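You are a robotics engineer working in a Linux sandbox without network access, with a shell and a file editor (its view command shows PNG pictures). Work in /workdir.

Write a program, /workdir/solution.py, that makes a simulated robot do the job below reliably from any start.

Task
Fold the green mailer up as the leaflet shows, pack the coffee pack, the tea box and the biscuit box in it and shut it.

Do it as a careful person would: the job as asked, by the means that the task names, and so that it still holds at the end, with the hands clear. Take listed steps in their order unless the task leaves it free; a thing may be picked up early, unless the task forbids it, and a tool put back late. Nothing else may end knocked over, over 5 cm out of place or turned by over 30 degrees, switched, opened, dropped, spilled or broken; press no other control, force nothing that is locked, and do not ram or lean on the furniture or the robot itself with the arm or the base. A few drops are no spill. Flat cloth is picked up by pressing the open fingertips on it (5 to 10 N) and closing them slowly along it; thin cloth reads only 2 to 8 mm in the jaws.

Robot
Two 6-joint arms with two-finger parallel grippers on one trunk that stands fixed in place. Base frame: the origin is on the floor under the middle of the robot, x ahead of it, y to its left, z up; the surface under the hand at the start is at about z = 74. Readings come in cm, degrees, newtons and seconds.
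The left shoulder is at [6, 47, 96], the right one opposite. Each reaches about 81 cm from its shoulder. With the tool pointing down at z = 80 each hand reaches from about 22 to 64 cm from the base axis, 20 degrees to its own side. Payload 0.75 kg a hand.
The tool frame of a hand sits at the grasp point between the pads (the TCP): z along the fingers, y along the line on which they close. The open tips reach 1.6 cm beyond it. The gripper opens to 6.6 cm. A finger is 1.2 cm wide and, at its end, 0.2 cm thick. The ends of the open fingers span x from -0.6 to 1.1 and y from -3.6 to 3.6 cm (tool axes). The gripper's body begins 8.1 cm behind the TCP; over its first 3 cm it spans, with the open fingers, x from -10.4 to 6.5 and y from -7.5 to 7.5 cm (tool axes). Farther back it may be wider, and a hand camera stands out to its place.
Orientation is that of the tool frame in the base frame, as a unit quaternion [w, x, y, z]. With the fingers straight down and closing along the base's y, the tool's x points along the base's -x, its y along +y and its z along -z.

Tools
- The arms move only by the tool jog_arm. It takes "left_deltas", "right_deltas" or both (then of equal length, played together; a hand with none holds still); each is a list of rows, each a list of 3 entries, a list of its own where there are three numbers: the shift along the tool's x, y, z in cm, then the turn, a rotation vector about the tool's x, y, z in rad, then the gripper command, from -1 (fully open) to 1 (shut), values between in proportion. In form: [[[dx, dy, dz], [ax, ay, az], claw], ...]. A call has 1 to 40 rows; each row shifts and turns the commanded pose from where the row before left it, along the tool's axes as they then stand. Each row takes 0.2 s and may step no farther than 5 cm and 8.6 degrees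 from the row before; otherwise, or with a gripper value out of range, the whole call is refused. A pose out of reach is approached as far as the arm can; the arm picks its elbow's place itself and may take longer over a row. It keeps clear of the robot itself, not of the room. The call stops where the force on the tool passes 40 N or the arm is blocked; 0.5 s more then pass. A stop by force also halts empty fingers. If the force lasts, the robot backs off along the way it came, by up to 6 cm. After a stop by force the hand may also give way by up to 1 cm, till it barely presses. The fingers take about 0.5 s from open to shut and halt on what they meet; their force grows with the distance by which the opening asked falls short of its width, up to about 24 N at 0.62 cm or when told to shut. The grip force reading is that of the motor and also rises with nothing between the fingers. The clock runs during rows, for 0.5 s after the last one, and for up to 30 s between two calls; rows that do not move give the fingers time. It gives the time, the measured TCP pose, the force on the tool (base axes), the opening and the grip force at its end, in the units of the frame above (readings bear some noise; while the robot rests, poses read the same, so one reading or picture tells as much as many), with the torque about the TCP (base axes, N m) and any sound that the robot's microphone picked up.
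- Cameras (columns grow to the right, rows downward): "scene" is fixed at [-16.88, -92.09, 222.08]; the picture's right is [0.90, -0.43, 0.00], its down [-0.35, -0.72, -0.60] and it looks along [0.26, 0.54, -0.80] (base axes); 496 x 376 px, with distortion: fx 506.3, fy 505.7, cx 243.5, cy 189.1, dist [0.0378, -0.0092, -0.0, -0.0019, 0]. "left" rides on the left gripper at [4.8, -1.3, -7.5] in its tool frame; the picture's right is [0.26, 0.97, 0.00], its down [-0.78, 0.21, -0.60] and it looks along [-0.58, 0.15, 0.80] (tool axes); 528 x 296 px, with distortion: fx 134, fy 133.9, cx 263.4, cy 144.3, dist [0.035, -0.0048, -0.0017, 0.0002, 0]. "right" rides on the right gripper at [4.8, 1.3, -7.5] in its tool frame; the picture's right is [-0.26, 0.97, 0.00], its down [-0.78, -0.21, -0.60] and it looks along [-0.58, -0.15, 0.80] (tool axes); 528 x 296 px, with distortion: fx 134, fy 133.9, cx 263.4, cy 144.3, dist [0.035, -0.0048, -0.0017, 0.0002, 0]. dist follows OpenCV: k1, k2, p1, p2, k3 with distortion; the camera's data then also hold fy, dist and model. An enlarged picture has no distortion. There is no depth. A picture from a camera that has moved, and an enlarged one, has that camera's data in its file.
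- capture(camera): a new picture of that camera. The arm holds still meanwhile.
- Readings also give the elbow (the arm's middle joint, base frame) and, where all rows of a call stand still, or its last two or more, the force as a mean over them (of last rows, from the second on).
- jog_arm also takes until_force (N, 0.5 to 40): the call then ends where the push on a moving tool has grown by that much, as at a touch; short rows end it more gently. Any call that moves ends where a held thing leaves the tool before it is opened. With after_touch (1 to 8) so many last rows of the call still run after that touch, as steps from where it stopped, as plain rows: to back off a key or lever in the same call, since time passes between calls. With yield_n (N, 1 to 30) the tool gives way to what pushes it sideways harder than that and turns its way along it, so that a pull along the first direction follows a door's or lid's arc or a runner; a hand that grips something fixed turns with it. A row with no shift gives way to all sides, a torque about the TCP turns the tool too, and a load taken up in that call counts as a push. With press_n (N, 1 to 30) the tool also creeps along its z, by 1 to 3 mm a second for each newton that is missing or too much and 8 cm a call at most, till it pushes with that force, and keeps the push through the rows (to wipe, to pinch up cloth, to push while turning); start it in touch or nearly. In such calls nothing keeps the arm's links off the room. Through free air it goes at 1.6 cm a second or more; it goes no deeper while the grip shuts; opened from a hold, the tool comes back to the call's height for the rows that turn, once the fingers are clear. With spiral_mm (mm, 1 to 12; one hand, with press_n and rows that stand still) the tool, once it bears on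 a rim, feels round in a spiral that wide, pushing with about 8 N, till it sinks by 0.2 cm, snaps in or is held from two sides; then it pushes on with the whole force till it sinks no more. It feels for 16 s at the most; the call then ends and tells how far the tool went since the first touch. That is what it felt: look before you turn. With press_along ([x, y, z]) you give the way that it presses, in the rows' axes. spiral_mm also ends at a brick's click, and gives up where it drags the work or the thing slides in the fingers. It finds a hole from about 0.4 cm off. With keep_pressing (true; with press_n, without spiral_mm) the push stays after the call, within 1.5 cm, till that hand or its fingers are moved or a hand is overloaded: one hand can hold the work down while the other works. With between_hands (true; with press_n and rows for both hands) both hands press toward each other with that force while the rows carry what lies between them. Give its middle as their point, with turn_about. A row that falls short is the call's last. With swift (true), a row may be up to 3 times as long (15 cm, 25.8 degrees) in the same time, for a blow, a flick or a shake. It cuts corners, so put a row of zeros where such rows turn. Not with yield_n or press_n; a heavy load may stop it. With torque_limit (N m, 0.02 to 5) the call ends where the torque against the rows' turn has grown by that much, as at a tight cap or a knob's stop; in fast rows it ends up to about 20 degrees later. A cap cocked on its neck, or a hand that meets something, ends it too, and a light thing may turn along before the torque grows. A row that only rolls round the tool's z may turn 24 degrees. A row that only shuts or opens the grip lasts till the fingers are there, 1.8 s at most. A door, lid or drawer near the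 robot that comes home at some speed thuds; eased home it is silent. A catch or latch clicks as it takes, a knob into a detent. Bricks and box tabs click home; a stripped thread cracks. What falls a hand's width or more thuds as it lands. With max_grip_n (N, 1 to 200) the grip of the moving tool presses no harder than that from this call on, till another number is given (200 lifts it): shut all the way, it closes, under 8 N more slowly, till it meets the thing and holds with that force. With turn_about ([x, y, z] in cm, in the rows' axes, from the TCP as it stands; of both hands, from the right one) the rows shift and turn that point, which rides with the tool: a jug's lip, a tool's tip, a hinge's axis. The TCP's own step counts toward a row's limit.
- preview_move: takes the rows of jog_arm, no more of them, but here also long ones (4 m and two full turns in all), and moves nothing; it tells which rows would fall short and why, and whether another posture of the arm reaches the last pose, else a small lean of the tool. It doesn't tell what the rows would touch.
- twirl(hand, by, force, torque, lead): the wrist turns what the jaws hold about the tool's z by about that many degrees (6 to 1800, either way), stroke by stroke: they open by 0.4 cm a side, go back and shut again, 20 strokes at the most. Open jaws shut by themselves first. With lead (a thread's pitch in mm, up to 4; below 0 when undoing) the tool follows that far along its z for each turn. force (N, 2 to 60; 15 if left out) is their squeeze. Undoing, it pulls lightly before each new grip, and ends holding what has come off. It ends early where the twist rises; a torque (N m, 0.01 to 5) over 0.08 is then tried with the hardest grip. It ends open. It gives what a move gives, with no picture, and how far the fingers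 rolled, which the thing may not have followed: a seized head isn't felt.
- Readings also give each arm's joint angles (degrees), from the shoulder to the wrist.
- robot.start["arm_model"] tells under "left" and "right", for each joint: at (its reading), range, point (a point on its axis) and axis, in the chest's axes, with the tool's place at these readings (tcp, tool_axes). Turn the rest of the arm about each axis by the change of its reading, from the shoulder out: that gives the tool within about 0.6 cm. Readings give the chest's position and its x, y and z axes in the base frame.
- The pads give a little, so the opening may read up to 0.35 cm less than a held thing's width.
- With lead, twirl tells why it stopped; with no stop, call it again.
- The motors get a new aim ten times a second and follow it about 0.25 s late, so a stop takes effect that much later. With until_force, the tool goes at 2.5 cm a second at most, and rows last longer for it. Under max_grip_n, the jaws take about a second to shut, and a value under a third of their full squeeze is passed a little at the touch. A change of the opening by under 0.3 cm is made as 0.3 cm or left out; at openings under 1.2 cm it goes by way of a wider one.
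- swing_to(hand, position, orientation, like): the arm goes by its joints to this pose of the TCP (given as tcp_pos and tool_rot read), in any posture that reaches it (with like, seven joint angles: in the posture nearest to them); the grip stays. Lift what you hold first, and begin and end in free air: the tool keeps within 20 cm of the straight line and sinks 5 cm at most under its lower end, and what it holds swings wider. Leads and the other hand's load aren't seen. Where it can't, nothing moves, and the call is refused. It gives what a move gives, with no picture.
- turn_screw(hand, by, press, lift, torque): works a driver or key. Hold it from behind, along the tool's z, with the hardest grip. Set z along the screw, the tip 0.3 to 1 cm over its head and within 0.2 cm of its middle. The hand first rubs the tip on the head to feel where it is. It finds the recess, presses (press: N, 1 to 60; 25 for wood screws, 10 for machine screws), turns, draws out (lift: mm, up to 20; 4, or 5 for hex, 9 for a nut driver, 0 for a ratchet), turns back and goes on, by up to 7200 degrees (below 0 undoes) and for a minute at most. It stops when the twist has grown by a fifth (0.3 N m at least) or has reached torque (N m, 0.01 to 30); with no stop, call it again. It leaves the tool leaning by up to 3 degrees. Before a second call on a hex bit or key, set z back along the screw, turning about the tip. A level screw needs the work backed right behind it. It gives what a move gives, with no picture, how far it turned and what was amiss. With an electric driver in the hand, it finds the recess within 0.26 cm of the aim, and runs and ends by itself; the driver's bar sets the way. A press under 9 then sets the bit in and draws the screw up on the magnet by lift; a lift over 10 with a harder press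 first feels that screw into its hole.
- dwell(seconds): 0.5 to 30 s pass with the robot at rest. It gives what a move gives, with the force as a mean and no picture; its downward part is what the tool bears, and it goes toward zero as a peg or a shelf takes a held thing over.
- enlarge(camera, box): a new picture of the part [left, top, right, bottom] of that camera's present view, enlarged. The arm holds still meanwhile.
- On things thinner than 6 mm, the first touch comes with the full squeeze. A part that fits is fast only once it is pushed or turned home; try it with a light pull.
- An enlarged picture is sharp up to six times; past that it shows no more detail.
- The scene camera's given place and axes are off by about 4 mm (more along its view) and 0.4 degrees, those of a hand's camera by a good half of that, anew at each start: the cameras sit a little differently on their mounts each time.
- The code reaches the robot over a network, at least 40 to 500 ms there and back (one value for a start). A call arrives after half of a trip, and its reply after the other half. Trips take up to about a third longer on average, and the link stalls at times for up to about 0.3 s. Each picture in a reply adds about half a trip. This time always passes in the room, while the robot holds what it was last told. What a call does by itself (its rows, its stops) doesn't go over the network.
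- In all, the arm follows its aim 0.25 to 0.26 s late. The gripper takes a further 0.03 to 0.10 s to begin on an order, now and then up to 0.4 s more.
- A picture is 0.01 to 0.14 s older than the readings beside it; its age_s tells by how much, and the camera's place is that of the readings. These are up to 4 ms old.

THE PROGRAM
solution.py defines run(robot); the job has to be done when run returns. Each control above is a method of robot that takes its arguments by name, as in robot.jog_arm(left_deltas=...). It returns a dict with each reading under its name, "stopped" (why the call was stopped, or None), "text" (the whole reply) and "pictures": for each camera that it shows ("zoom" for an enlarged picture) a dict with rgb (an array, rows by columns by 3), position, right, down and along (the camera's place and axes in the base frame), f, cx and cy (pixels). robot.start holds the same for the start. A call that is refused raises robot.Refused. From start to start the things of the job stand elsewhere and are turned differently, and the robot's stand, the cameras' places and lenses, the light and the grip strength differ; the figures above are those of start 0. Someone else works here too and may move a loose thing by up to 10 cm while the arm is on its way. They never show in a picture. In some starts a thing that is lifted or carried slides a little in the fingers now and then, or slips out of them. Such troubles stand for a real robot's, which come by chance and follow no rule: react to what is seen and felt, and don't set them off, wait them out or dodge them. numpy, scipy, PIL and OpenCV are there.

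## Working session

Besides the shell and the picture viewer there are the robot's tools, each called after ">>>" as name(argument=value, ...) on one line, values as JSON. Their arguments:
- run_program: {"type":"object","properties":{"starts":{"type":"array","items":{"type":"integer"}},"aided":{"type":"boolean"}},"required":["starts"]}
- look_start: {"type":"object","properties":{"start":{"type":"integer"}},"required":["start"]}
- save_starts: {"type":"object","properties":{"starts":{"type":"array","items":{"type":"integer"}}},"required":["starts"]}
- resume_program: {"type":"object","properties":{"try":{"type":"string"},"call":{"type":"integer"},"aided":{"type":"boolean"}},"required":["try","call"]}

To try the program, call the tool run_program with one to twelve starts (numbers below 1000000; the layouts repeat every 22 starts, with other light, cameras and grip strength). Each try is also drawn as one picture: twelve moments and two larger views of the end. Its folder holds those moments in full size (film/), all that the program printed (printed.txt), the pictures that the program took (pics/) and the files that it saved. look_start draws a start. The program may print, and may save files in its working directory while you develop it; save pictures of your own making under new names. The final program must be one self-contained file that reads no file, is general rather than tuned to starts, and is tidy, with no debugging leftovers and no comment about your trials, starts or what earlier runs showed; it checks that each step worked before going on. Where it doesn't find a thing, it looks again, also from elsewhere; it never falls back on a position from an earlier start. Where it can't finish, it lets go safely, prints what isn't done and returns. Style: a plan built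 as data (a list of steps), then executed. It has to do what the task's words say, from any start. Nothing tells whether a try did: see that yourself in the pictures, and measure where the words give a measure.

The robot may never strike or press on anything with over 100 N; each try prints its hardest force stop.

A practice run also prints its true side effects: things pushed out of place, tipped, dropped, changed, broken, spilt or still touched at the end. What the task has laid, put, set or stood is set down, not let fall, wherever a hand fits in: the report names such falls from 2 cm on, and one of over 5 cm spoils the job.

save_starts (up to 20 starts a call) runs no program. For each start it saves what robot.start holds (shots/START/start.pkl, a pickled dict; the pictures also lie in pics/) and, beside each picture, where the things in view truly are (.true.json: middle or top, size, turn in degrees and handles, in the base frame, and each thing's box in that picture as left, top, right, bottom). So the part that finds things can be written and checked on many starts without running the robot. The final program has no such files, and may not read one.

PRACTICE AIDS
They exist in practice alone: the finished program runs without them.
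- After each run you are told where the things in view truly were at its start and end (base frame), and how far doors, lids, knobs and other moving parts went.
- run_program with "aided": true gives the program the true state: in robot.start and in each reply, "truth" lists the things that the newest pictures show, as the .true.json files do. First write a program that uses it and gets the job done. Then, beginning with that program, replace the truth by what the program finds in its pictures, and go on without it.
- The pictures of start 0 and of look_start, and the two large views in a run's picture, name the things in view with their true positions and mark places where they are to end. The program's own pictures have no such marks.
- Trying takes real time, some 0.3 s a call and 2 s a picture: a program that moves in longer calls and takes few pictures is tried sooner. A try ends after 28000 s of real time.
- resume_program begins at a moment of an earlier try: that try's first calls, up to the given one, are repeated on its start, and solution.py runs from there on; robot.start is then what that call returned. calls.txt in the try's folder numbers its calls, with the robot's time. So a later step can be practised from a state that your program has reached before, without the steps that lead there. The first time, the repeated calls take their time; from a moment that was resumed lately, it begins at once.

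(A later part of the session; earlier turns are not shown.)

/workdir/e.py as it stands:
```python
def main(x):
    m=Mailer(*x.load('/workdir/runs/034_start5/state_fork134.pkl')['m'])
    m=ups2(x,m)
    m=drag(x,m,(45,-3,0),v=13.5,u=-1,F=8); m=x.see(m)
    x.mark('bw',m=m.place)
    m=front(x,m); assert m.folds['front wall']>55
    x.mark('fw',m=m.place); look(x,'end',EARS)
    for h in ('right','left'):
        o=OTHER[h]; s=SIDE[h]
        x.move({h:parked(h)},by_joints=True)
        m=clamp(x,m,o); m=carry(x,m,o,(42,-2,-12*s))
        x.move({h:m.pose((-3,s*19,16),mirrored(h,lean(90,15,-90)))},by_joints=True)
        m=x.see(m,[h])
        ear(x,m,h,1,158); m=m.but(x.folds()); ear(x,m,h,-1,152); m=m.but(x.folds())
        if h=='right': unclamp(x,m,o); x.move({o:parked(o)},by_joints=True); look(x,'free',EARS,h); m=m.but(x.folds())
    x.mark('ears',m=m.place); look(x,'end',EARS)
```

```bash
cd /workdir && ls && cat mk.sh show.sh && wc -l src/*.py lib.py e.py plan.py viz.py && cat src/a_core.py
```

```text
__pycache__
e.py
e_bw.py
env.py
fr3.py
last.sh
lib.py
mk.sh
mont.py
o1.txt
o2.txt
old
pics
plan.py
runs
shots
show.sh
solution.py
src
start0
t1.py
t2.py
v
viz.py
#!/bin/bash
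cd /workdir; cat src/a_core.py src/b_box.py src/c_see.py src/d_skill.py src/dev.py "$@" > solution.py; python3 -m py_compile solution.py
#!/bin/bash
# usage: show.sh cols scale lastN
cd $(/workdir/last.sh); pwd; cut -c1-200 log.txt; tail -5 printed.txt | cut -c1-300; cd pics; python3 /workdir/mont.py ${1:-3} ${2:-1} $(ls *.png | grep -v ^000 | tail -n ${3:-9})
  330 src/a_core.py
   76 src/b_box.py
  206 src/c_see.py
   18 src/d_skill.py
   65 src/dev.py
  176 lib.py
   16 e.py
  102 plan.py
   96 viz.py
 1085 total
"""Folds a roll-end mailer from its flat blank, packs three goods in it and shuts it.

Lengths are in cm and angles in degrees. The box frame has its origin on the table under the
middle of the mailer's floor: u runs toward the lid, v to the left, w up.
"""
import re
from collections import namedtuple

import cv2
import numpy as np
from scipy.ndimage import map_coordinates
from scipy.optimize import least_squares
from scipy.spatial import ConvexHull
from scipy.spatial.transform import Rotation

TABLE = 74.0
HANDS = ('left', 'right')
SIDE = {'left': 1, 'right': -1}
OTHER = {'left': 'right', 'right': 'left'}
OPEN, SHUT = -1.0, 1.0
X, Y, Z = np.eye(3)


class Trouble(Exception):
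    """A step did not go as planned."""


# ---------------------------------------------------------------- geometry

def vec(*a):
    return np.array(a, float)


def unit(v):
    return np.asarray(v, float) / np.linalg.norm(v)


def cos(deg):
    return np.cos(np.radians(deg))


def sin(deg):
    return np.sin(np.radians(deg))


def turn(axis, deg):
    """Matrix of a turn about an axis."""
    return cv2.Rodrigues(unit(axis) * np.radians(deg))[0]


def turn_by(degs):
    """Matrix of a rotation vector given in degrees."""
    return cv2.Rodrigues(np.radians(np.asarray(degs, float)))[0]


def rotvec(R):
    return Rotation.from_matrix(R).as_rotvec()


def lean(toward, deg, spin=0.0):
    """Fingers down, the wrist leaning by deg toward an azimuth, then rolled by spin.

    With no spin the jaws close level and the hand's camera is on the lower side."""
    d = vec(cos(toward), sin(toward), 0)
    z = -d * sin(deg) - Z * cos(deg)
    x = d * cos(deg) - Z * sin(deg)
    return np.column_stack([x, np.cross(z, x), z]) @ turn(Z, spin)


# push is the force, in newtons and base axes, that the fingertips are to exert on what they touch.
Pose = namedtuple('Pose', 'p R grip push', defaults=[np.zeros(3)])


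def jaw_gap(grip):
    return 3.3 * (1 - grip)


def fingertip(grip=SHUT, finger=0):
    return vec(0.2, finger * (jaw_gap(grip) / 2 + 0.1), 1.6)


def grip_for(gap):
    return float(np.clip(1 - gap / 3.3, OPEN, SHUT))


# ---------------------------------------------------------------- arms

class Arm:
    """Kinematics of one arm, with the errors that part its true pose from its readings."""

    UPPER, FORE, HAND, CRANK = 30.59, 30.0, 20.0, 11.31
    LOW = vec(-170, -100, 5, -170, -100, -172)
    HIGH = vec(170, 68, 172, 170, 122, 172)
    TOOL = np.array([[0, 0, 1.0], [0, 1, 0], [-1, 0, 0]])
    GIVE = vec(0.38, 0.2, 0.2, 0.45, 0.3, 0.8)  # degrees for one N m
    # Spread of the errors: joint zeros, stand's tilt, stand's place, camera's turn, camera's place.
    SPREAD = vec(1, 1.2, 1.2, 3, 2.5, 2.5, .3, .3, .3, .3, .15, .25, .25, .25, .22, .15, .25)

    def __init__(self, name):
        self.name = name
        self.mirror = np.diag([1.0, -SIDE[name], 1.0])
        self.shoulder = vec(6, 47 * SIDE[name], 96)
        self.errors = np.zeros(17)
        self.lag = Lag()

    def links(self, q):
        """Elbow, wrist, tool place and tool axes for joint angles."""
        rise, dip = 90 - q[1] - self.CRANK, q[1] + q[2] - 90
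        out = vec(cos(q[0]), sin(q[0]), 0)
        elbow = self.UPPER * (out * cos(rise) + Z * sin(rise))
        wrist = elbow + self.FORE * (out * cos(dip) - Z * sin(dip))
        R = turn(Z, q[0]) @ turn(Y, dip) @ turn(X, q[3]) @ turn(Y, q[4]) @ turn(X, q[5]) @ self.TOOL
        m, s = self.mirror, self.shoulder
        return s + m @ elbow, s + m @ wrist, s + m @ (wrist + self.HAND * R[:, 2]), m @ R @ m

    def read_pose(self, q):
        return self.links(q)[2:]

    def true_pose(self, q, errors=None):
        e = self.errors if errors is None else errors
        p, R = self.read_pose(q + e[:6])
        tilt = turn_by([e[6], e[7], 0])
        return self.shoulder + tilt @ (p - self.shoulder) + e[8:11], tilt @ R

    def joints_for(self, p, R, near=None):
        """The readings at which the tool truly has this pose; None if there are none."""
        e, m = self.errors, self.mirror
        tilt = turn_by([e[6], e[7], 0]).T
        R = m @ tilt @ R @ m
        d = m @ tilt @ (p - e[8:11] - self.shoulder) - self.HAND * R[:, 2]
        reach, far = np.hypot(d[0], d[1]), np.linalg.norm(d)
        if far > self.UPPER + self.FORE - 0.1:
            return None
        swing = np.degrees(np.arctan2(d[1], d[0]))
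        rise = np.degrees(np.arctan2(d[2], reach)
                          + np.arccos((self.UPPER ** 2 + far ** 2 - self.FORE ** 2) / (2 * self.UPPER * far)))
        dip = np.degrees(np.arctan2(self.UPPER * sin(rise) - d[2], reach - self.UPPER * cos(rise)))
        M = (turn(Z, swing) @ turn(Y, dip)).T @ R @ self.TOOL.T
        a, b, c = np.degrees([np.arctan2(M[1, 0], -M[2, 0]), np.arccos(np.clip(M[0, 0], -1, 1)),
                              np.arctan2(M[0, 1], M[0, 2])])
        wrists = [vec(a, b, c), vec(a % 360 - 180, -b, c % 360 - 180)]
        if near is None:
            wrist = min(wrists, key=lambda w: abs(w[0]))
        else:
            wrists = [w + 360 * np.round((near[3:] - w) / 360) for w in wrists]
            wrist = min(wrists, key=lambda w: np.abs(w - near[3:]).sum())
        shoulder = 90 - rise - self.CRANK
        q = np.r_[swing, shoulder, dip + 90 - shoulder, wrist] - e[:6]
        return q if (q > self.LOW).all() and (q < self.HIGH).all() else None

    def strain(self, q, push):
        """How far the joints' aim must lie beyond q for the fingertips to exert a force."""
        if not push.any():
            return np.zeros(6)
        work = [push @ (p + R @ fingertip()) for p, R in map(self.read_pose, [q, *(q + 0.01 * np.eye(6))])]
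        return self.GIVE * (np.array(work[1:]) - work[0]) / np.radians(0.01) / 100

    def load(self, q):
        """Rough share of its full weight that each joint bears."""
        dip = q[1] + q[2] - 90
        hand = self.mirror @ self.links(q)[3][:, 2]
        out, across = vec(cos(q[0]), sin(q[0]), 0), vec(-sin(q[0]), cos(q[0]), 0)
        elbow = 0.75 * cos(dip) + 0.25 * hand @ out
        return vec(0, 0.55 * sin(q[1] + self.CRANK) + 0.5 * elbow, elbow,
                   hand @ across * cos(dip), hand @ out * cos(q[3]), 0)


class Lag:
    """How far each joint comes to rest off its aim, by its load and the way it last went."""

    GUESS = np.array([[0, 0, -.15, 0], [.1, .5, -.5, -.5], [0, 0, -.45, 0],
                      [0, 0, -.2, 0], [0, 0, -.2, 0], [0, 0, -.3, 0]])
    TRUST = vec(0.3, 0.15, 0.5, 0.5)

    def __init__(self):
        self.weight = np.tile(np.diag(self.TRUST), (6, 1, 1))
        self.moment = self.GUESS * self.TRUST
        self.gain = self.GUESS.copy()

    @staticmethod
    def terms(load, way):
        return np.column_stack([np.ones(6), load, way, way * load])

    def expect(self, load, way):
        return (self.terms(load, way) * self.gain).sum(1)

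    def learn(self, load, way, found):
        t = self.terms(load, way)
        self.weight += t[:, :, None] * t[:, None, :]
        self.moment += t * found[:, None]
        self.gain = np.linalg.solve(self.weight, self.moment[:, :, None])[:, :, 0]


class Rig:
    """Moves the hands along true paths, making up for the arms' errors and friction."""

    ROWS = 40

    def __init__(self, robot):
        self.robot = robot
        self.arms = {h: Arm(h) for h in HANDS}
        self.now = robot.start
        self.aim, self.goal, self.push, self.way, self.turned_at = {}, {}, {}, {}, {}
        self.grip = {h: OPEN for h in HANDS}
        for h in HANDS:
            self.adopt(h)

    def call(self, name, **args):
        reply = getattr(self.robot, name)(**args)
        if 'left_joint angles' in reply:
            self.now = reply
        return reply

    def joints(self, hand):
        return np.delete(np.array(self.now[hand + '_joint angles'], float), 2)

    def pose(self, hand):
        """Where the tool truly is."""
        return Pose(*self.arms[hand].true_pose(self.joints(hand)), self.grip[hand])

    def target(self, hand):
        """Where the tool was last sent."""
        return Pose(*self.arms[hand].true_pose(self.goal[hand]), self.grip[hand])

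    def force(self, hand):
        return np.array(self.now[hand + '_ft_force'], float)

    def gap(self, hand):
        return self.now[hand + '_grip_width']

    def adopt(self, hand):
        """Takes the pose that is read as the pose that is commanded."""
        q = self.joints(hand)
        self.aim[hand], self.goal[hand] = self.arms[hand].read_pose(q), q
        self.push[hand], self.way[hand], self.turned_at[hand] = np.zeros(3), np.zeros(6), q

    def swing(self, hand, pose):
        """Sends a hand to a pose in free air by an absolute command."""
        arm = self.arms[hand]
        q = arm.joints_for(pose.p, pose.R)
        if q is None:
            raise Trouble(f'the {hand} hand cannot reach {np.round(pose.p)}')
        p, R = arm.read_pose(q)
        reply = self.call('swing_to', hand=hand, position=p.tolist(), like=np.insert(q, 2, 0).tolist(),
                          orientation=np.roll(Rotation.from_matrix(R).as_quat(), 1).tolist())
        self.adopt(hand)
        if reply['stopped']:
            raise Trouble(f"the {hand} arm was stopped: {reply['stopped']}")
        self.aim[hand], self.goal[hand] = (p, R), q

    def move(self, paths, step=3.0, turn_step=6.0, rest=0, by_joints=False):
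        """Takes each hand through its poses, in straight lines or evenly by its joints."""
        paths = {h: [w] if isinstance(w, Pose) else list(w) for h, w in paths.items()}
        tracks = {h: [(self.goal[h], self.grip[h], self.push[h])] for h in paths}
        for i in range(max(map(len, paths.values()))):
            ends = {h: w[min(i, len(w) - 1)] for h, w in paths.items()}
            legs = {h: self.leg(h, tracks[h][-1][0], ends[h], by_joints) for h in paths}
            count = 1
            for h, leg in legs.items():
                count = max(count, np.linalg.norm(ends[h].push - tracks[h][-1][2]) / 4)
                poses = [self.arms[h].read_pose(q) for q in leg(12)]
                for (p, R), (p1, R1) in zip(poses, poses[1:]):
                    count = max(count, 12 * np.linalg.norm(p1 - p) / step,
                                12 * np.degrees(np.linalg.norm(rotvec(R.T @ R1))) / turn_step)
            count = int(np.ceil(count - 1e-3))
            for h, leg in legs.items():
                pushes = np.linspace(tracks[h][-1][2], ends[h].push, count + 1)
                tracks[h] += [(q, ends[h].grip, push) for q, push in zip(leg(count), pushes)][1:]
        self.play({h: t[1:] + t[-1:] * rest for h, t in tracks.items()})

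    def leg(self, hand, q0, end, by_joints):
        """A function that gives the joint angles at so many even steps of a leg."""
        arm = self.arms[hand]

        def solve(p, R, near):
            q = arm.joints_for(p, R, near)
            if q is None:
                raise Trouble(f'the {hand} hand cannot reach {np.round(p)}')
            return q

        def straight(count):
            p0, R0 = arm.true_pose(q0)
            spin, qs = np.degrees(rotvec(R0.T @ end.R)), [q0]
            for t in np.linspace(0, 1, count + 1)[1:]:
                qs.append(solve(p0 + (end.p - p0) * t, R0 @ turn_by(spin * t), qs[-1]))
            return qs

        if by_joints:
            return lambda count: list(np.linspace(q0, solve(end.p, end.R, None), count + 1))
        return straight

    def row(self, hand, goal, grip, push):
        """The row that takes a hand's joints on to their goal."""
        arm = self.arms[hand]
        q = goal + arm.strain(goal, push)
        went = q - self.turned_at[hand]
        moved = np.abs(went) > 0.1
        self.way[hand] = np.where(moved, np.sign(went), self.way[hand])
        self.turned_at[hand] = q - np.clip(went, -0.1, 0.1)
        p0, R0 = self.aim[hand]
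        p, R = arm.read_pose(q - arm.lag.expect(arm.load(q), self.way[hand]))
        shift, spin = R0.T @ (p - p0), rotvec(R0.T @ R)
        shift *= min(1, 4.95 / (np.linalg.norm(shift) + 1e-9))
        spin *= min(1, np.radians(8.5) / (np.linalg.norm(spin) + 1e-9))
        self.aim[hand] = p0 + R0 @ shift, R0 @ turn_by(np.degrees(spin))
        self.goal[hand], self.grip[hand], self.push[hand] = goal, grip, push
        return [shift.tolist(), spin.tolist(), float(grip)]

    def play(self, tracks):
        """Sends the tracks as rows; card that slips off a fingertip does not end them."""
        first, slips = 0, 0
        while first < len(next(iter(tracks.values()))):
            rows = {h + '_deltas': [self.row(h, *r) for r in t[first:first + self.ROWS]]
                    for h, t in tracks.items()}
            stopped = self.call('jog_arm', **rows)['stopped']
            if not stopped:
                first += self.ROWS
                continue
            for h in tracks:
                self.adopt(h)
            row, slips = re.search(r'row (\d+)', stopped), slips + 1
            if 'left the tool' not in stopped or not row or slips > 8:
                raise Trouble(f'an arm was stopped: {stopped}')
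            first += int(row[1]) - 1

    def learn(self, hand):
        """Notes how far a hand at rest in free air is off its aim."""
        arm, goal = self.arms[hand], self.goal[hand]
        load, way = arm.load(goal), self.way[hand]
        arm.lag.learn(load, way, self.joints(hand) - goal + arm.lag.expect(load, way))
```

```bash
cd /workdir && cat src/b_box.py src/d_skill.py src/dev.py; cat e.py
```

```text
# ---------------------------------------------------------------- the mailer

CARD = 0.3
Panel = namedtuple('Panel', 'parent pivot axis outline')


def blank_panels():
    """The panels of the flat blank, each with the crease on which it hangs."""
    def both(half):
        return np.array(half + [(u, -v) for u, v in half[::-1]])

    notch = [(-12.45 + 1.07 * cos(a), 1.07 * sin(a)) for a in (15, 45, 70, 90)]
    corner = [(27.75 + 2.3 * sin(a), 6.45 + 2.3 * cos(a)) for a in (0, 22, 45, 68, 90)]
    ear = np.array([(6.45, 10.02), (6.47, 15.33), (6.87, 15.7), (10.65, 15.7), (11.95, 13.2), (12.13, 10.02)])
    wing = np.array([(12.65, 9.25), (12.82, 10.08), (13.25, 10.92), (14.02, 11.92), (14.8, 12.58),
                     (16.12, 13.58), (17.7, 14.55), (21.87, 14.55), (23.72, 9.25)])
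    outer = np.array([(-6.28, 10.3), (-6.28, 16.65), (6.28, 16.65), (6.28, 10.3)])
    top = np.array([(-5.85, 16.65), (-5.83, 17.32), (5.83, 17.32), (5.85, 16.65)])
    inner = np.array([(-5.83, 17.32), (-5.58, 23.42), (5.58, 23.42), (5.83, 17.32)])
    panels = {
        'floor': Panel(None, None, None, both([(-6.15, 10.3), (6.15, 10.3)])),
        'front wall': Panel('floor', (-6.15, 0), Y, both(notch + [(-12.45, 10.02), (-6.15, 10.02)])),
        'back wall': Panel('floor', (6.15, 0), -Y, both([(6.15, 10.02), (12.45, 10.02)])),
        'lid': Panel('back wall', (12.45, 0), -Y, both([(12.45, 9.25), (24.42, 9.25)])),
        'flap': Panel('lid', (24.42, 0), -Y, both([(24.42, 8.75)] + corner)),
    }
    for side, s in SIDE.items():
        panels[side + ' front ear'] = Panel('front wall', (0, s * 10.0), s * X, ear * (-1, s))
        panels[side + ' back ear'] = Panel('back wall', (0, s * 10.0), s * X, ear * (1, s))
        panels[side + ' wing'] = Panel('lid', (0, s * 9.18), s * X, wing * (1, s))
        panels[side + ' outer wall'] = Panel('floor', (0, s * 10.32), s * X, outer * (1, s))
        panels[side + ' wall top'] = Panel(side + ' outer wall', (0, s * 16.62), s * X, top * (1, s))
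        panels[side + ' inner wall'] = Panel(side + ' wall top', (0, s * 17.32), s * X, inner * (1, s))
    return panels


PANELS = blank_panels()


class Mailer:
    """Where the mailer lies and how far each of its creases is folded."""

    def __init__(self, x, y, yaw, folds=None):
        self.place = vec(x, y, yaw)
        self.origin, self.R = vec(x, y, TABLE), turn(Z, yaw)
        self.folds = {**dict.fromkeys(PANELS, 0.0), **(folds or {})}

    def but(self, folds):
        return Mailer(*self.place, {**self.folds, **folds})

    def point(self, *uvw):
        return self.origin + self.R @ vec(*uvw)

    def local(self, p):
        return (p - self.origin) @ self.R

    def frames(self):
        """For each panel, the turn and shift from the flat blank to the base frame."""
        frames = {}
        for name, panel in PANELS.items():
            if panel.parent is None:
                frames[name] = self.R, self.origin
                continue
            R, pivot = turn(panel.axis, self.folds[name]), vec(*panel.pivot, CARD / 2)
            R0, t0 = frames[panel.parent]
            frames[name] = R0 @ R, t0 + R0 @ (pivot - R @ pivot)
        return frames

    def pose(self, uvw, R, grip=SHUT, finger=0, push=(0, 0, 0)):
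        """The tool pose that puts a fingertip at a point, point and axes in the box frame.

        finger is 1 or -1 for the finger on that side of the tool's y, 0 for the middle."""
        R = self.R @ R
        return Pose(self.point(*uvw) - R @ fingertip(grip, finger), R, grip, self.R @ vec(*push))


# ---------------------------------------------------------------- skills

DOWN = lean(180, 0)
SURVEY = [(44, 19, 100, 29, 30, -18), (31, 10, 120, 60, 35, 15), (46, 33, 73, 37, 45, -74),
          (23, 26, 95, 55, 51, -115), (55, 40, 48, 3, 80, -78), (45, 9, 114, 0, 50, 20),
          (58, 32, 73, 4, 67, 10), (44, 24, 91, 10, 36, 86), (62, 20, 104, -35, 32, 115)]


def mirrored(hand, R):
    """Tool axes given for the left hand, for either hand."""
    m = np.diag([1.0, SIDE[hand], 1.0])
    return m @ R @ m


def parked(hand, grip=SHUT):
    return Pose(vec(25, 42 * SIDE[hand], 108), DOWN, grip)


import pickle, os, builtins, traceback, time
np.set_printoptions(precision=2,suppress=True,linewidth=200)
_log=open('log.txt','w')
def print(*a):
    _log.write(' '.join(str(v) for v in a)+'\n'); _log.flush()
ABBR={'green mailer '+k:k for k in PANELS}
for _s in HANDS: ABBR[f'green mailer {_s} lid wing']=_s+' wing'
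ABBR['green mailer tuck flap']='flap'
def short(n): return ''.join(w[0] for w in n.split()).upper() if ' ' in n else n.upper()
class Dev(Rig):
    def __init__(s,robot):
        s.n=0; s.truth={}; s.seen=[]; s.npic=0; Rig.__init__(s,robot); s.note(robot.start)
    def note(s,r):
        if r.get('truth'):
            s.seen=[t['name'] for t in r['truth']]
            for t in r['truth']: s.truth[t['name']]=t
    def call(s,name,**a):
        r=Rig.call(s,name,**a); s.n+=1; s.note(r)
        if 0: REC.append({h:(s.joints(h),s.goal[h],s.way[h],s.arms[h].lag.expect(s.arms[h].load(s.goal[h]),s.way[h]),r[h+'_ft_force'],r[h+'_torque']) for h in HANDS})
        extra=[l for l in r['text'].split('\n') if not l.startswith(('time:','left_','right_','chest','stop')) and 'joints allow' not in l]
        if extra and name in('jog_arm','swing_to','dwell'): print('  TEXT',s.n,extra)
        return r
    def mark(s,name,**more):
        d={k:v for k,v in s.__dict__.items() if k not in('robot','now','arms')}
        d['arms']={h:(a.errors,a.lag.__dict__) for h,a in s.arms.items()}; d['more']=more
        pickle.dump(d,open(f'state_{name}.pkl','wb')); print(f'MARK {name} call {s.n}')
    def load(s,path):
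        d=pickle.load(open(path,'rb'))
        for h,(e,l) in d.pop('arms').items(): s.arms[h].errors=e; s.arms[h].lag.__dict__.update(l)
        s.__dict__.update(d); return d['more']
    def cap(s,c='scene'):
        r=s.call('capture',camera=c); p=r['pictures'][c]
        v=View(p) if c=='scene' else View(p,s.arms[c],s.joints(c))
        if c=='scene': s.scene={k:w for k,w in p.items() if k!='rgb'}
        return v
    def zoom(s,P,rad):
        v=View({**s.scene,'rgb':np.zeros((2,2,3))}); q=v.project(np.asarray(P,float)); w=rad*v.focus[0]/np.linalg.norm(P-v.camera[0])
        b=[max(0,q[0]-w*1.32),max(0,q[1]-w),min(496,q[0]+w*1.32),min(376,q[1]+w)]
        return View(s.call('enlarge',camera='scene',box=[int(v) for v in b])['pictures']['zoom'])
    def see(s,m,cams=HANDS,tag=''):
        V=[]
        for c in cams: V.append(s.cap(c)); s.angles(tag+c[0])
        m=fit_mailer(V,m.but(s.folds())); print('    place',m.place)
        pickle.dump(([(v.rgb.astype(np.uint8),{k:w for k,w in v.__dict__.items() if k not in('rgb','arm')}) for v in V],m.place,m.folds),open(f'see_{s.n}.pkl','wb'))
        return m
    def folds(s): return {ABBR[n]:t['now'] for n,t in s.truth.items() if 'now' in t and n in ABBR}
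    def angles(s,tag=''):
        o=''
        for n in s.seen:
            t=s.truth[n]
            if 'now' in t and abs(t['now']-s.__dict__.setdefault('said',{}).get(n,0))>0.9: o+=f" {short(ABBR.get(n,n))}={t['now']:.0f}"; s.said[n]=t['now']
            elif n=='green mailer': o=f" M={t['centre'][:2]} {t['yaw']+90:.0f}"+(f" TILT={t['tilt']}" if t['tilt'] else '')+o
        print('   ',tag,o)
    def true_box(s):
        t=s.truth['green mailer']; return Mailer(*(vec(*t['centre'][:2],t['yaw']+90)+s.__dict__.get('off',vec(.25,-.45,-.3))),s.folds())
    def st(s,m,h,finger=0,tag=''):
        a,b=s.pose(h),s.target(h); o=fingertip(a.grip,finger)
        print(f"{tag} #{s.n} {h[0]} tip={m.local(a.p+a.R@o)} goal={m.local(b.p+b.R@o)} F={(s.force(h)@m.R).round(0)} w={s.gap(h)}")
REC=[]
def run(robot):
    try: main(Dev(robot))
    except Exception: print(traceback.format_exc()[-900:])
    pickle.dump(REC,open('rec.pkl','wb'))
def main(x):
    m=Mailer(*x.load('/workdir/runs/034_start5/state_fork134.pkl')['m'])
    m=ups2(x,m)
    m=drag(x,m,(45,-3,0),v=13.5,u=-1,F=8); m=x.see(m)
    x.mark('bw',m=m.place)
    m=front(x,m); assert m.folds['front wall']>55
    x.mark('fw',m=m.place); look(x,'end',EARS)
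    for h in ('right','left'):
        o=OTHER[h]; s=SIDE[h]
        x.move({h:parked(h)},by_joints=True)
        m=clamp(x,m,o); m=carry(x,m,o,(42,-2,-12*s))
        x.move({h:m.pose((-3,s*19,16),mirrored(h,lean(90,15,-90)))},by_joints=True)
        m=x.see(m,[h])
        ear(x,m,h,1,158); m=m.but(x.folds()); ear(x,m,h,-1,152); m=m.but(x.folds())
        if h=='right': unclamp(x,m,o); x.move({o:parked(o)},by_joints=True); look(x,'free',EARS,h); m=m.but(x.folds())
    x.mark('ears',m=m.place); look(x,'end',EARS)
```

```bash
cd /workdir && cat lib.py
```

```text
def poke(x,m,h,at,out,r,top=45,N=12):
    """at: point on the crease (u,v); out: azimuth of the free edge"""
    d=vec(cos(out),sin(out),0); R=lean(out,22,-90*SIDE[h]); f=SIDE[h]; c=vec(*at,0)
    E=lambda rad,w,push=(0,0,0):m.pose(c+d*rad+Z*w,R,OPEN,f,push)
    r+=0.1
    x.move({h:E(r+.8,6)},by_joints=True)
    x.move({h:[E(r+.8,1),E(r+.8,0.05),E(r+.8,0.05,-2*Z)]},step=1.5,rest=1); x.st(m,h,f)
    x.move({h:[E(r,0.05,-2*Z),E(r,0.05,-N*d-2*Z)]},step=0.3,rest=1); x.st(m,h,f)
    x.move({h:[E(r*cos(t),0.15+r*sin(t),-N*(d*cos(t)+Z*sin(t))+2*(Z*cos(t)-d*sin(t))*(t>0)) for t in np.linspace(0,top,9)]},step=0.4,rest=1); x.st(m,h,f)
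    x.move({h:[E(r*cos(top),0.15+r*sin(top)),E((r+1.5)*cos(top),0.15+(r+1.5)*sin(top)),E(r+2,6)]},step=1.5)
def hold(x,m,h,u,v,R,F=20):
    x.move({h:m.pose((u,v,8),R)},by_joints=True)
    x.move({h:[m.pose((u,v,1.5),R),m.pose((u,v,.35),R),m.pose((u,v,.35),R,push=(0,0,-F))]},step=2,rest=1)
def release(x,h,up=8):
    t=x.target(h); x.move({h:[t,t._replace(p=t.p+Z*up)]})
def drag(x,m,to,v=8,u=-1,F=15,ln=28):
    P=lambda mm,h,w,push=0:mm.pose((u,SIDE[h]*v,w),lean(90*SIDE[h],ln),push=(0,0,-push))
    x.move({h:P(m,h,8) for h in HANDS},by_joints=True)
    x.move({h:[P(m,h,1.5),P(m,h,.35),P(m,h,.35,F)] for h in HANDS},step=2,rest=1)
    for h in HANDS: x.st(m,h)
    ms=[Mailer(*(m.place+(vec(*to)-m.place)*t),m.folds) for t in np.linspace(0,1,9)[1:]]
    x.move({h:[P(mm,h,.35,F) for mm in ms] for h in HANDS},step=1,turn_step=3,rest=1)
    for h in HANDS: x.st(ms[-1],h)
    x.move({h:[P(ms[-1],h,.35),P(ms[-1],h,10)] for h in HANDS})
    return ms[-1]
def fork(m,th,v=-10,w=0):
    sp=np.interp(th,[15,90],[90,0])
    return m.pose(vec(6.15,0,.15)+turn(-Y,th)@vec(13.2,v,0.1)+Z*w,lean(-90,58,sp),OPEN,-1)
def flatpush(m,th,v=None,w=0):
    v=np.interp(th,[90,130],[-9.3,-7]) if v is None else v
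    return m.pose(vec(6.15,0,.15)+turn(-Y,th)@vec(9.5,v,-0.3)+Z*w,lean(-90,np.interp(th,[90,150],[55,25]),0))
def look(x,tag,names,cam='scene'):
    x.cap(cam); t=x.truth; f=x.folds()
    print(tag,f"#{x.n} t={x.now['time']:.0f}",{short(k):(f[k] if any(ABBR.get(n)==k for n in x.seen) else f'({f.get(k)})') for k in names},t['green mailer']['centre'],t['green mailer']['yaw']+90,t['green mailer']['tilt'])
def arc(m,h,at,out,f):
    """E(th,r): lower fingertip behind a panel hinged at `at`, whose free edge points to azimuth out."""
    d=vec(cos(out),sin(out),0); c=vec(*at,.15); R0=lean(out,22,-90*f)
    def E(th,r,N=0,up=0,dw=0,R=R0,grip=OPEN,back=0.1):
        a,n=d*cos(th)+Z*sin(th),Z*cos(th)-d*sin(th)
        return m.pose(c+a*r-n*back+Z*dw,R,grip,f,-N*a+up*n)
    return E
def bite(x,m,h,E,r,N,f):
    r+=0.1
    x.move({h:E(0,r+.8,dw=6)},by_joints=True)
    x.move({h:[E(0,r+.8,dw=1),E(0,r+.8),E(0,r+.8,0,-2)]},step=1.5,rest=1); x.st(m,h,f)
    x.move({h:[E(0,r,0,-2),E(0,r,N,-2)]},step=0.3,rest=1); x.st(m,h,f)
    x.move({h:[E(t,r,N,2*(t>0),back=0) for t in np.linspace(0,40,8)]},step=0.4,rest=1); x.st(m,h,f)
def resync(x):
    for h in HANDS: x.swing(h,x.target(h))
def earpose(m,h,end,phi,r=4.6,hh=3.2,gap=0.8,dw=0):
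    """end: -1 front, 1 back"""
    s=SIDE[h]; a=m.folds['front wall' if end<0 else 'back wall']
    up,inw=vec(end*cos(a),0,sin(a)),vec(-end*sin(a),0,cos(a))
    e,n=s*Y*cos(phi)+inw*sin(phi),inw*cos(phi)-s*Y*sin(phi)
    tip=vec(end*6.15,s*10,.15)+up*hh+e*r-n*gap
    K=FRONT_KEYS if end<0 else BACK_KEYS
    R=mirrored(h,tilt(*[np.interp(phi,K[:,0],K[:,i]) for i in (1,2,3)]))
    return m.pose(tip-R[:,2]*dw,R)
FRONT_KEYS=np.array([(-20,-3,12,105),(60,-5,17,105),(100,-8,16,90),(130,-4,14,90),(160,-2,14,90)])
BACK_KEYS=np.array([(-60,-17,55,-35),(-20,-16,54,-30),(30,-16,53,-18),(100,-15,53,0),(130,-19,51,13),(160,-28,48,25)])
def tilt(tu,tv,roll):
    """wrist displaced toward (tu,tv) degrees; roll = azimuth to which the block points when upright"""
    return turn_by([-tv,tu,0])@turn(Z,roll)@DOWN
def e2(s,t): return vec(0,s*cos(t),sin(t))
def chain(h): return [h+' outer wall',h+' wall top',h+' inner wall',h+' front ear',h+' back ear','front wall','back wall','lid']
def rollpose(m,h,lo,up,u=-1.5,tu=0):
    """lo, up: (v,w) of the outer and of the inner fingertip, v given for the left side"""
    s=SIDE[h]; d=vec(*up)-vec(*lo); gap=min(np.linalg.norm(d)-0.2,6.6); ln=np.degrees(np.arctan2(d[1],-d[0]))
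    R=mirrored(h,turn(Y,tu)@lean(90,ln,-90))
    return m.pose((u,s*lo[0],lo[1]),R,grip_for(gap),s)

EARS=['left back ear','right back ear','left front ear','right front ear','front wall','back wall','lid']
def ear(x,m,h,end,top=158,wait=10,**k):
    o=OTHER[h]; name=h+(' front ear' if end<0 else ' back ear')
    a=m.folds[name]; P=lambda p,**kk: earpose(m,h,end,p,**{**k,**kk})
    x.move({h:P(a-20,dw=9)},by_joints=True)
    x.move({h:[P(a-20)]+[P(p) for p in np.arange(a-8,90,10)]},step=1.5,rest=1)
    look(x,name+' 90',EARS,h)
    x.move({h:[P(p) for p in np.linspace(95,top,7)]},step=1.5,rest=1)
    x.call('dwell',seconds=wait)
    look(x,name+' top',EARS,h)
    x.move({h:[P(p) for p in np.linspace(top-10,85,7)]+[P(85,dw=9)]},step=1.5,rest=1)
    look(x,name+' rest',EARS,h)
def e2(s,t): return vec(0,s*cos(t),sin(t))
def chain(h): return [h+' outer wall',h+' wall top',h+' inner wall',h+' front ear',h+' back ear','front wall','back wall','lid']
def rollpose(m,h,lo,up,u=-1.5,tu=0):
    """lo, up: (v,w) of the outer and of the inner fingertip, v given for the left side"""
    s=SIDE[h]; d=vec(*up)-vec(*lo); gap=min(np.linalg.norm(d)-0.2,6.6); ln=np.degrees(np.arctan2(d[1],-d[0]))
    R=mirrored(h,turn(Y,tu)@lean(90,ln,-90))
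    return m.pose((u,s*lo[0],lo[1]),R,grip_for(gap),s)

EARS=['left back ear','right back ear','left front ear','right front ear','front wall','back wall','lid']
def ear(x,m,h,end,top=152,wait=10,**k):
    o=OTHER[h]; name=h+(' front ear' if end<0 else ' back ear')
    a=m.folds[name]; P=lambda p,**kk: earpose(m,h,end,p,**{**k,**kk})
    s=P(a-20,dw=4); x.move({h:s._replace(p=s.p+Z*4)},by_joints=True)
    x.move({h:[s,P(a-20)]+[P(p) for p in np.arange(a-8,90,10)]},step=1.5,rest=1)
    look(x,name+' 90',EARS,h)
    x.move({h:[P(p) for p in np.linspace(95,top,7)]},step=1.5,rest=1)
    x.call('dwell',seconds=wait)
    look(x,name+' top',EARS,h)
    s=P(80); x.move({h:[P(p) for p in np.linspace(top-10,80,7)]+[s._replace(p=s.p+Z*7)]},step=1.5,rest=1)
    look(x,name+' rest',EARS,h)
def clamp_pose(m,h,grip=SHUT,vh=4,w=3.6,ln=30,fw=90,dw=0):
    R=turn(Y,fw-90)@mirrored(h,lean(90,ln,180)); up=vec(-cos(fw),0,sin(fw))
    return m.pose(vec(-6.15,SIDE[h]*vh,.15)+up*w-R[:,2]*dw,R,grip)
def clamp(x,m,h):
    a=m.folds['front wall']; g=grip_for(3.5)
    x.move({h:clamp_pose(m,h,g,fw=(a+90)/2,dw=9)},by_joints=True)
    x.move({h:[clamp_pose(m,h,g,fw=(a+90)/2)]},step=1.5,rest=1)
    x.move({h:[clamp_pose(m,h,grip_for(2),fw=85),clamp_pose(m,h,grip_for(1),fw=88),clamp_pose(m,h,SHUT)]},step=.5,rest=3)
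    x.st(m,h); return m.but({'front wall':90})
def unclamp(x,m,h):
    g=grip_for(3.5)
    x.move({h:[clamp_pose(m,h,g)]},rest=3)
    x.move({h:[clamp_pose(m,h,g,fw=84),clamp_pose(m,h,g,fw=84,dw=9)]},step=2)
def carry(x,m,h,to):
    m1=Mailer(*to,m.folds); x.move({h:[clamp_pose(Mailer(*(m.place+(m1.place-m.place)*t)),h) for t in (.25,.5,.75,1)]},step=1.5,turn_step=3,rest=1); return m1
def bwtip(th,r,v,back=0.2): return vec(6.15,0,.15)+turn(-Y,th)@vec(r,v,-back)
def bwpress(m,th,F=0,dw=0,v=3,r=5.2): return m.pose(bwtip(th,r,v,np.interp(th,[92,120],[1,.2]))+Z*dw,tilt(30,30,20),push=(0,0,-F))
def ups(x,m,F=30):
    hold(x,m,'left',19.8,5,lean(90,20))
    poke(x,m,'right',(19.8,-9.18),-90,5.37)
    release(x,'left'); m=x.see(m)
    hold(x,m,'left',-2.5,6,lean(90,30))
    K=lambda *a:fork(m,*a)
    x.move({'right':[K(0,-16,5),K(0,-16,1),K(0,-16)]},rest=1)
    x.move({'right':K(0)},step=1,rest=1)
    N=['back wall','lid','right wing','left back ear','right back ear']
    def go(a,b): x.move({'right':[K(t) for t in np.linspace(a,b,int(abs(a-b)/8)+2)[1:]]},rest=1)
    go(0,92); x.call('dwell',seconds=6); go(92,45)
    release(x,'left',10); hold(x,m,'left',3,19.5,lean(90,40))
    go(45,134); look(x,'134',N)
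    release(x,'left',12)
    x.mark('fork134',m=m.place)
    return ups2(x,m,F)
def ups2(x,m,F=30):
    K=lambda *a:fork(m,*a); N=['back wall','lid','right wing','left back ear','right back ear']
    x.move({'left':bwpress(m,134,dw=8)},by_joints=True)
    x.move({'left':[bwpress(m,134,dw=1),bwpress(m,134),bwpress(m,138,8)]},step=1.5,rest=1)
    x.move({'right':[K(134,-19),K(134,-22,4)]})
    hold(x,m,'right',3,-19.5,lean(-90,40))
    x.move({'left':[bwpress(m,145,20),bwpress(m,150,F)]},step=.5,rest=1); x.st(m,'left'); look(x,150,N)
    x.call('dwell',seconds=6); look(x,'held',N); x.st(m,'left')
    x.call('dwell',seconds=12); look(x,'held',N); x.st(m,'left')
    x.move({'left':[bwpress(m,t) for t in (150,135,120,105,92,85)]+[bwpress(m,85,v=14,dw=6)]},step=1); look(x,'back',N,'left')
    release(x,'right',10); return x.see(m)
def front(x,m,F=30):
    N=['front wall','left front ear','right front ear','back wall']
    hold(x,m,'left',1.5,13,lean(90,45),F=26)
    def E(th,r,*a,v=None,F=0,**k):
        P=arc(m,'right',(-6.15,np.interp(th,[50,110],[6,2.8])),180,1)(th,r,*a,grip=0,**k)
        return P._replace(push=P.push-F*Z)
    bite(x,m,'right',E,6.3,10,1); look(x,'bite',N,'right')
    x.move({'right':[E(45,5.6,3,1),E(55,5.2),E(70,5),E(80,5),E(90,5)]},step=0.6,rest=1); look(x,'90',N,'right')
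    x.move({'right':[E(t,5,back=.2) for t in (100,110,120,134)]},step=0.6,rest=1); look(x,'134',N,'right'); x.st(m,'right',1)
    x.call('dwell',seconds=10); look(x,'held',N)
    x.move({'right':[E(t,5) for t in (120,100,72)]+[E(72,5,dw=8)]}); look(x,'back',N,'right')
    release(x,'left',10); return x.see(m)

def sweep(x,m,h,wait=6):
    s=SIDE[h]; C=chain(h); R=mirrored(h,lean(90,22,-90))
    P=lambda v,w,u=0:m.pose((u,s*v,w),R,0,s)
    E0=arc(m,h,(0,s*16.95),90*s,s); E=lambda *a,**k:E0(*a,grip=0,**k)
    bite(x,m,h,E,6.47,7,s); look(x,'bite',C,h)
    x.move({h:[P(*p) for p in [(19.5,4.4,0),(16,7,-1),(12,9.3,-1.5),(8.5,10,-2)]]},step=1.2,rest=1); look(x,'up',C,h)
    x.move({h:[P(*p) for p in [(6.2,8.8,-2.5),(5.2,6.4,-2.5),(5.5,5.0,-2.5)]]},step=1.2,rest=1); look(x,'over',C,h)
    x.call('dwell',seconds=wait)
    x.move({h:[P(5.2,6.4,-2.5),P(6.2,8.8,-2.5),P(8.5,10.2,-2.5),P(12,11,-2.5),P(15,14,-2.5)]},step=1.5,rest=1); look(x,'rest',C,h)
def roll(x,m,h,u=-3.4):
    C=chain(h); Q=lambda lo,up:rollpose(m,h,lo,up,u=u)
    x.move({h:[Q((18,12),(14,17.5)),Q((18,5),(14,10.5)),Q((16,3.5),(12,9)),Q((10.7,3.5),(6.7,9))]},step=2)
    for lo,up in [((10.7,3.5),(5.8,6.6)),((10.7,3.5),(6.3,4.5)),((10.7,3.3),(7.6,3.3)),((10.7,3.0),(8.5,3.0)),((10.7,3.0),(9.1,3.0)),((10.2,3.0),(9.8,3.0))]:
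        x.move({h:Q(lo,up)},step=0.7,turn_step=4,rest=3); look(x,f"{up} gap {x.gap(h)} {x.now[h+'_gripper_force']}",C,h)
    x.move({h:Q((11.5,3.0),(7.5,3.0))},rest=4); look(x,'open',C,h)
    x.move({h:[Q((12,3.0),(8,3.0)),Q((12,13),(8,13))]}); look(x,'up',C,h)
```

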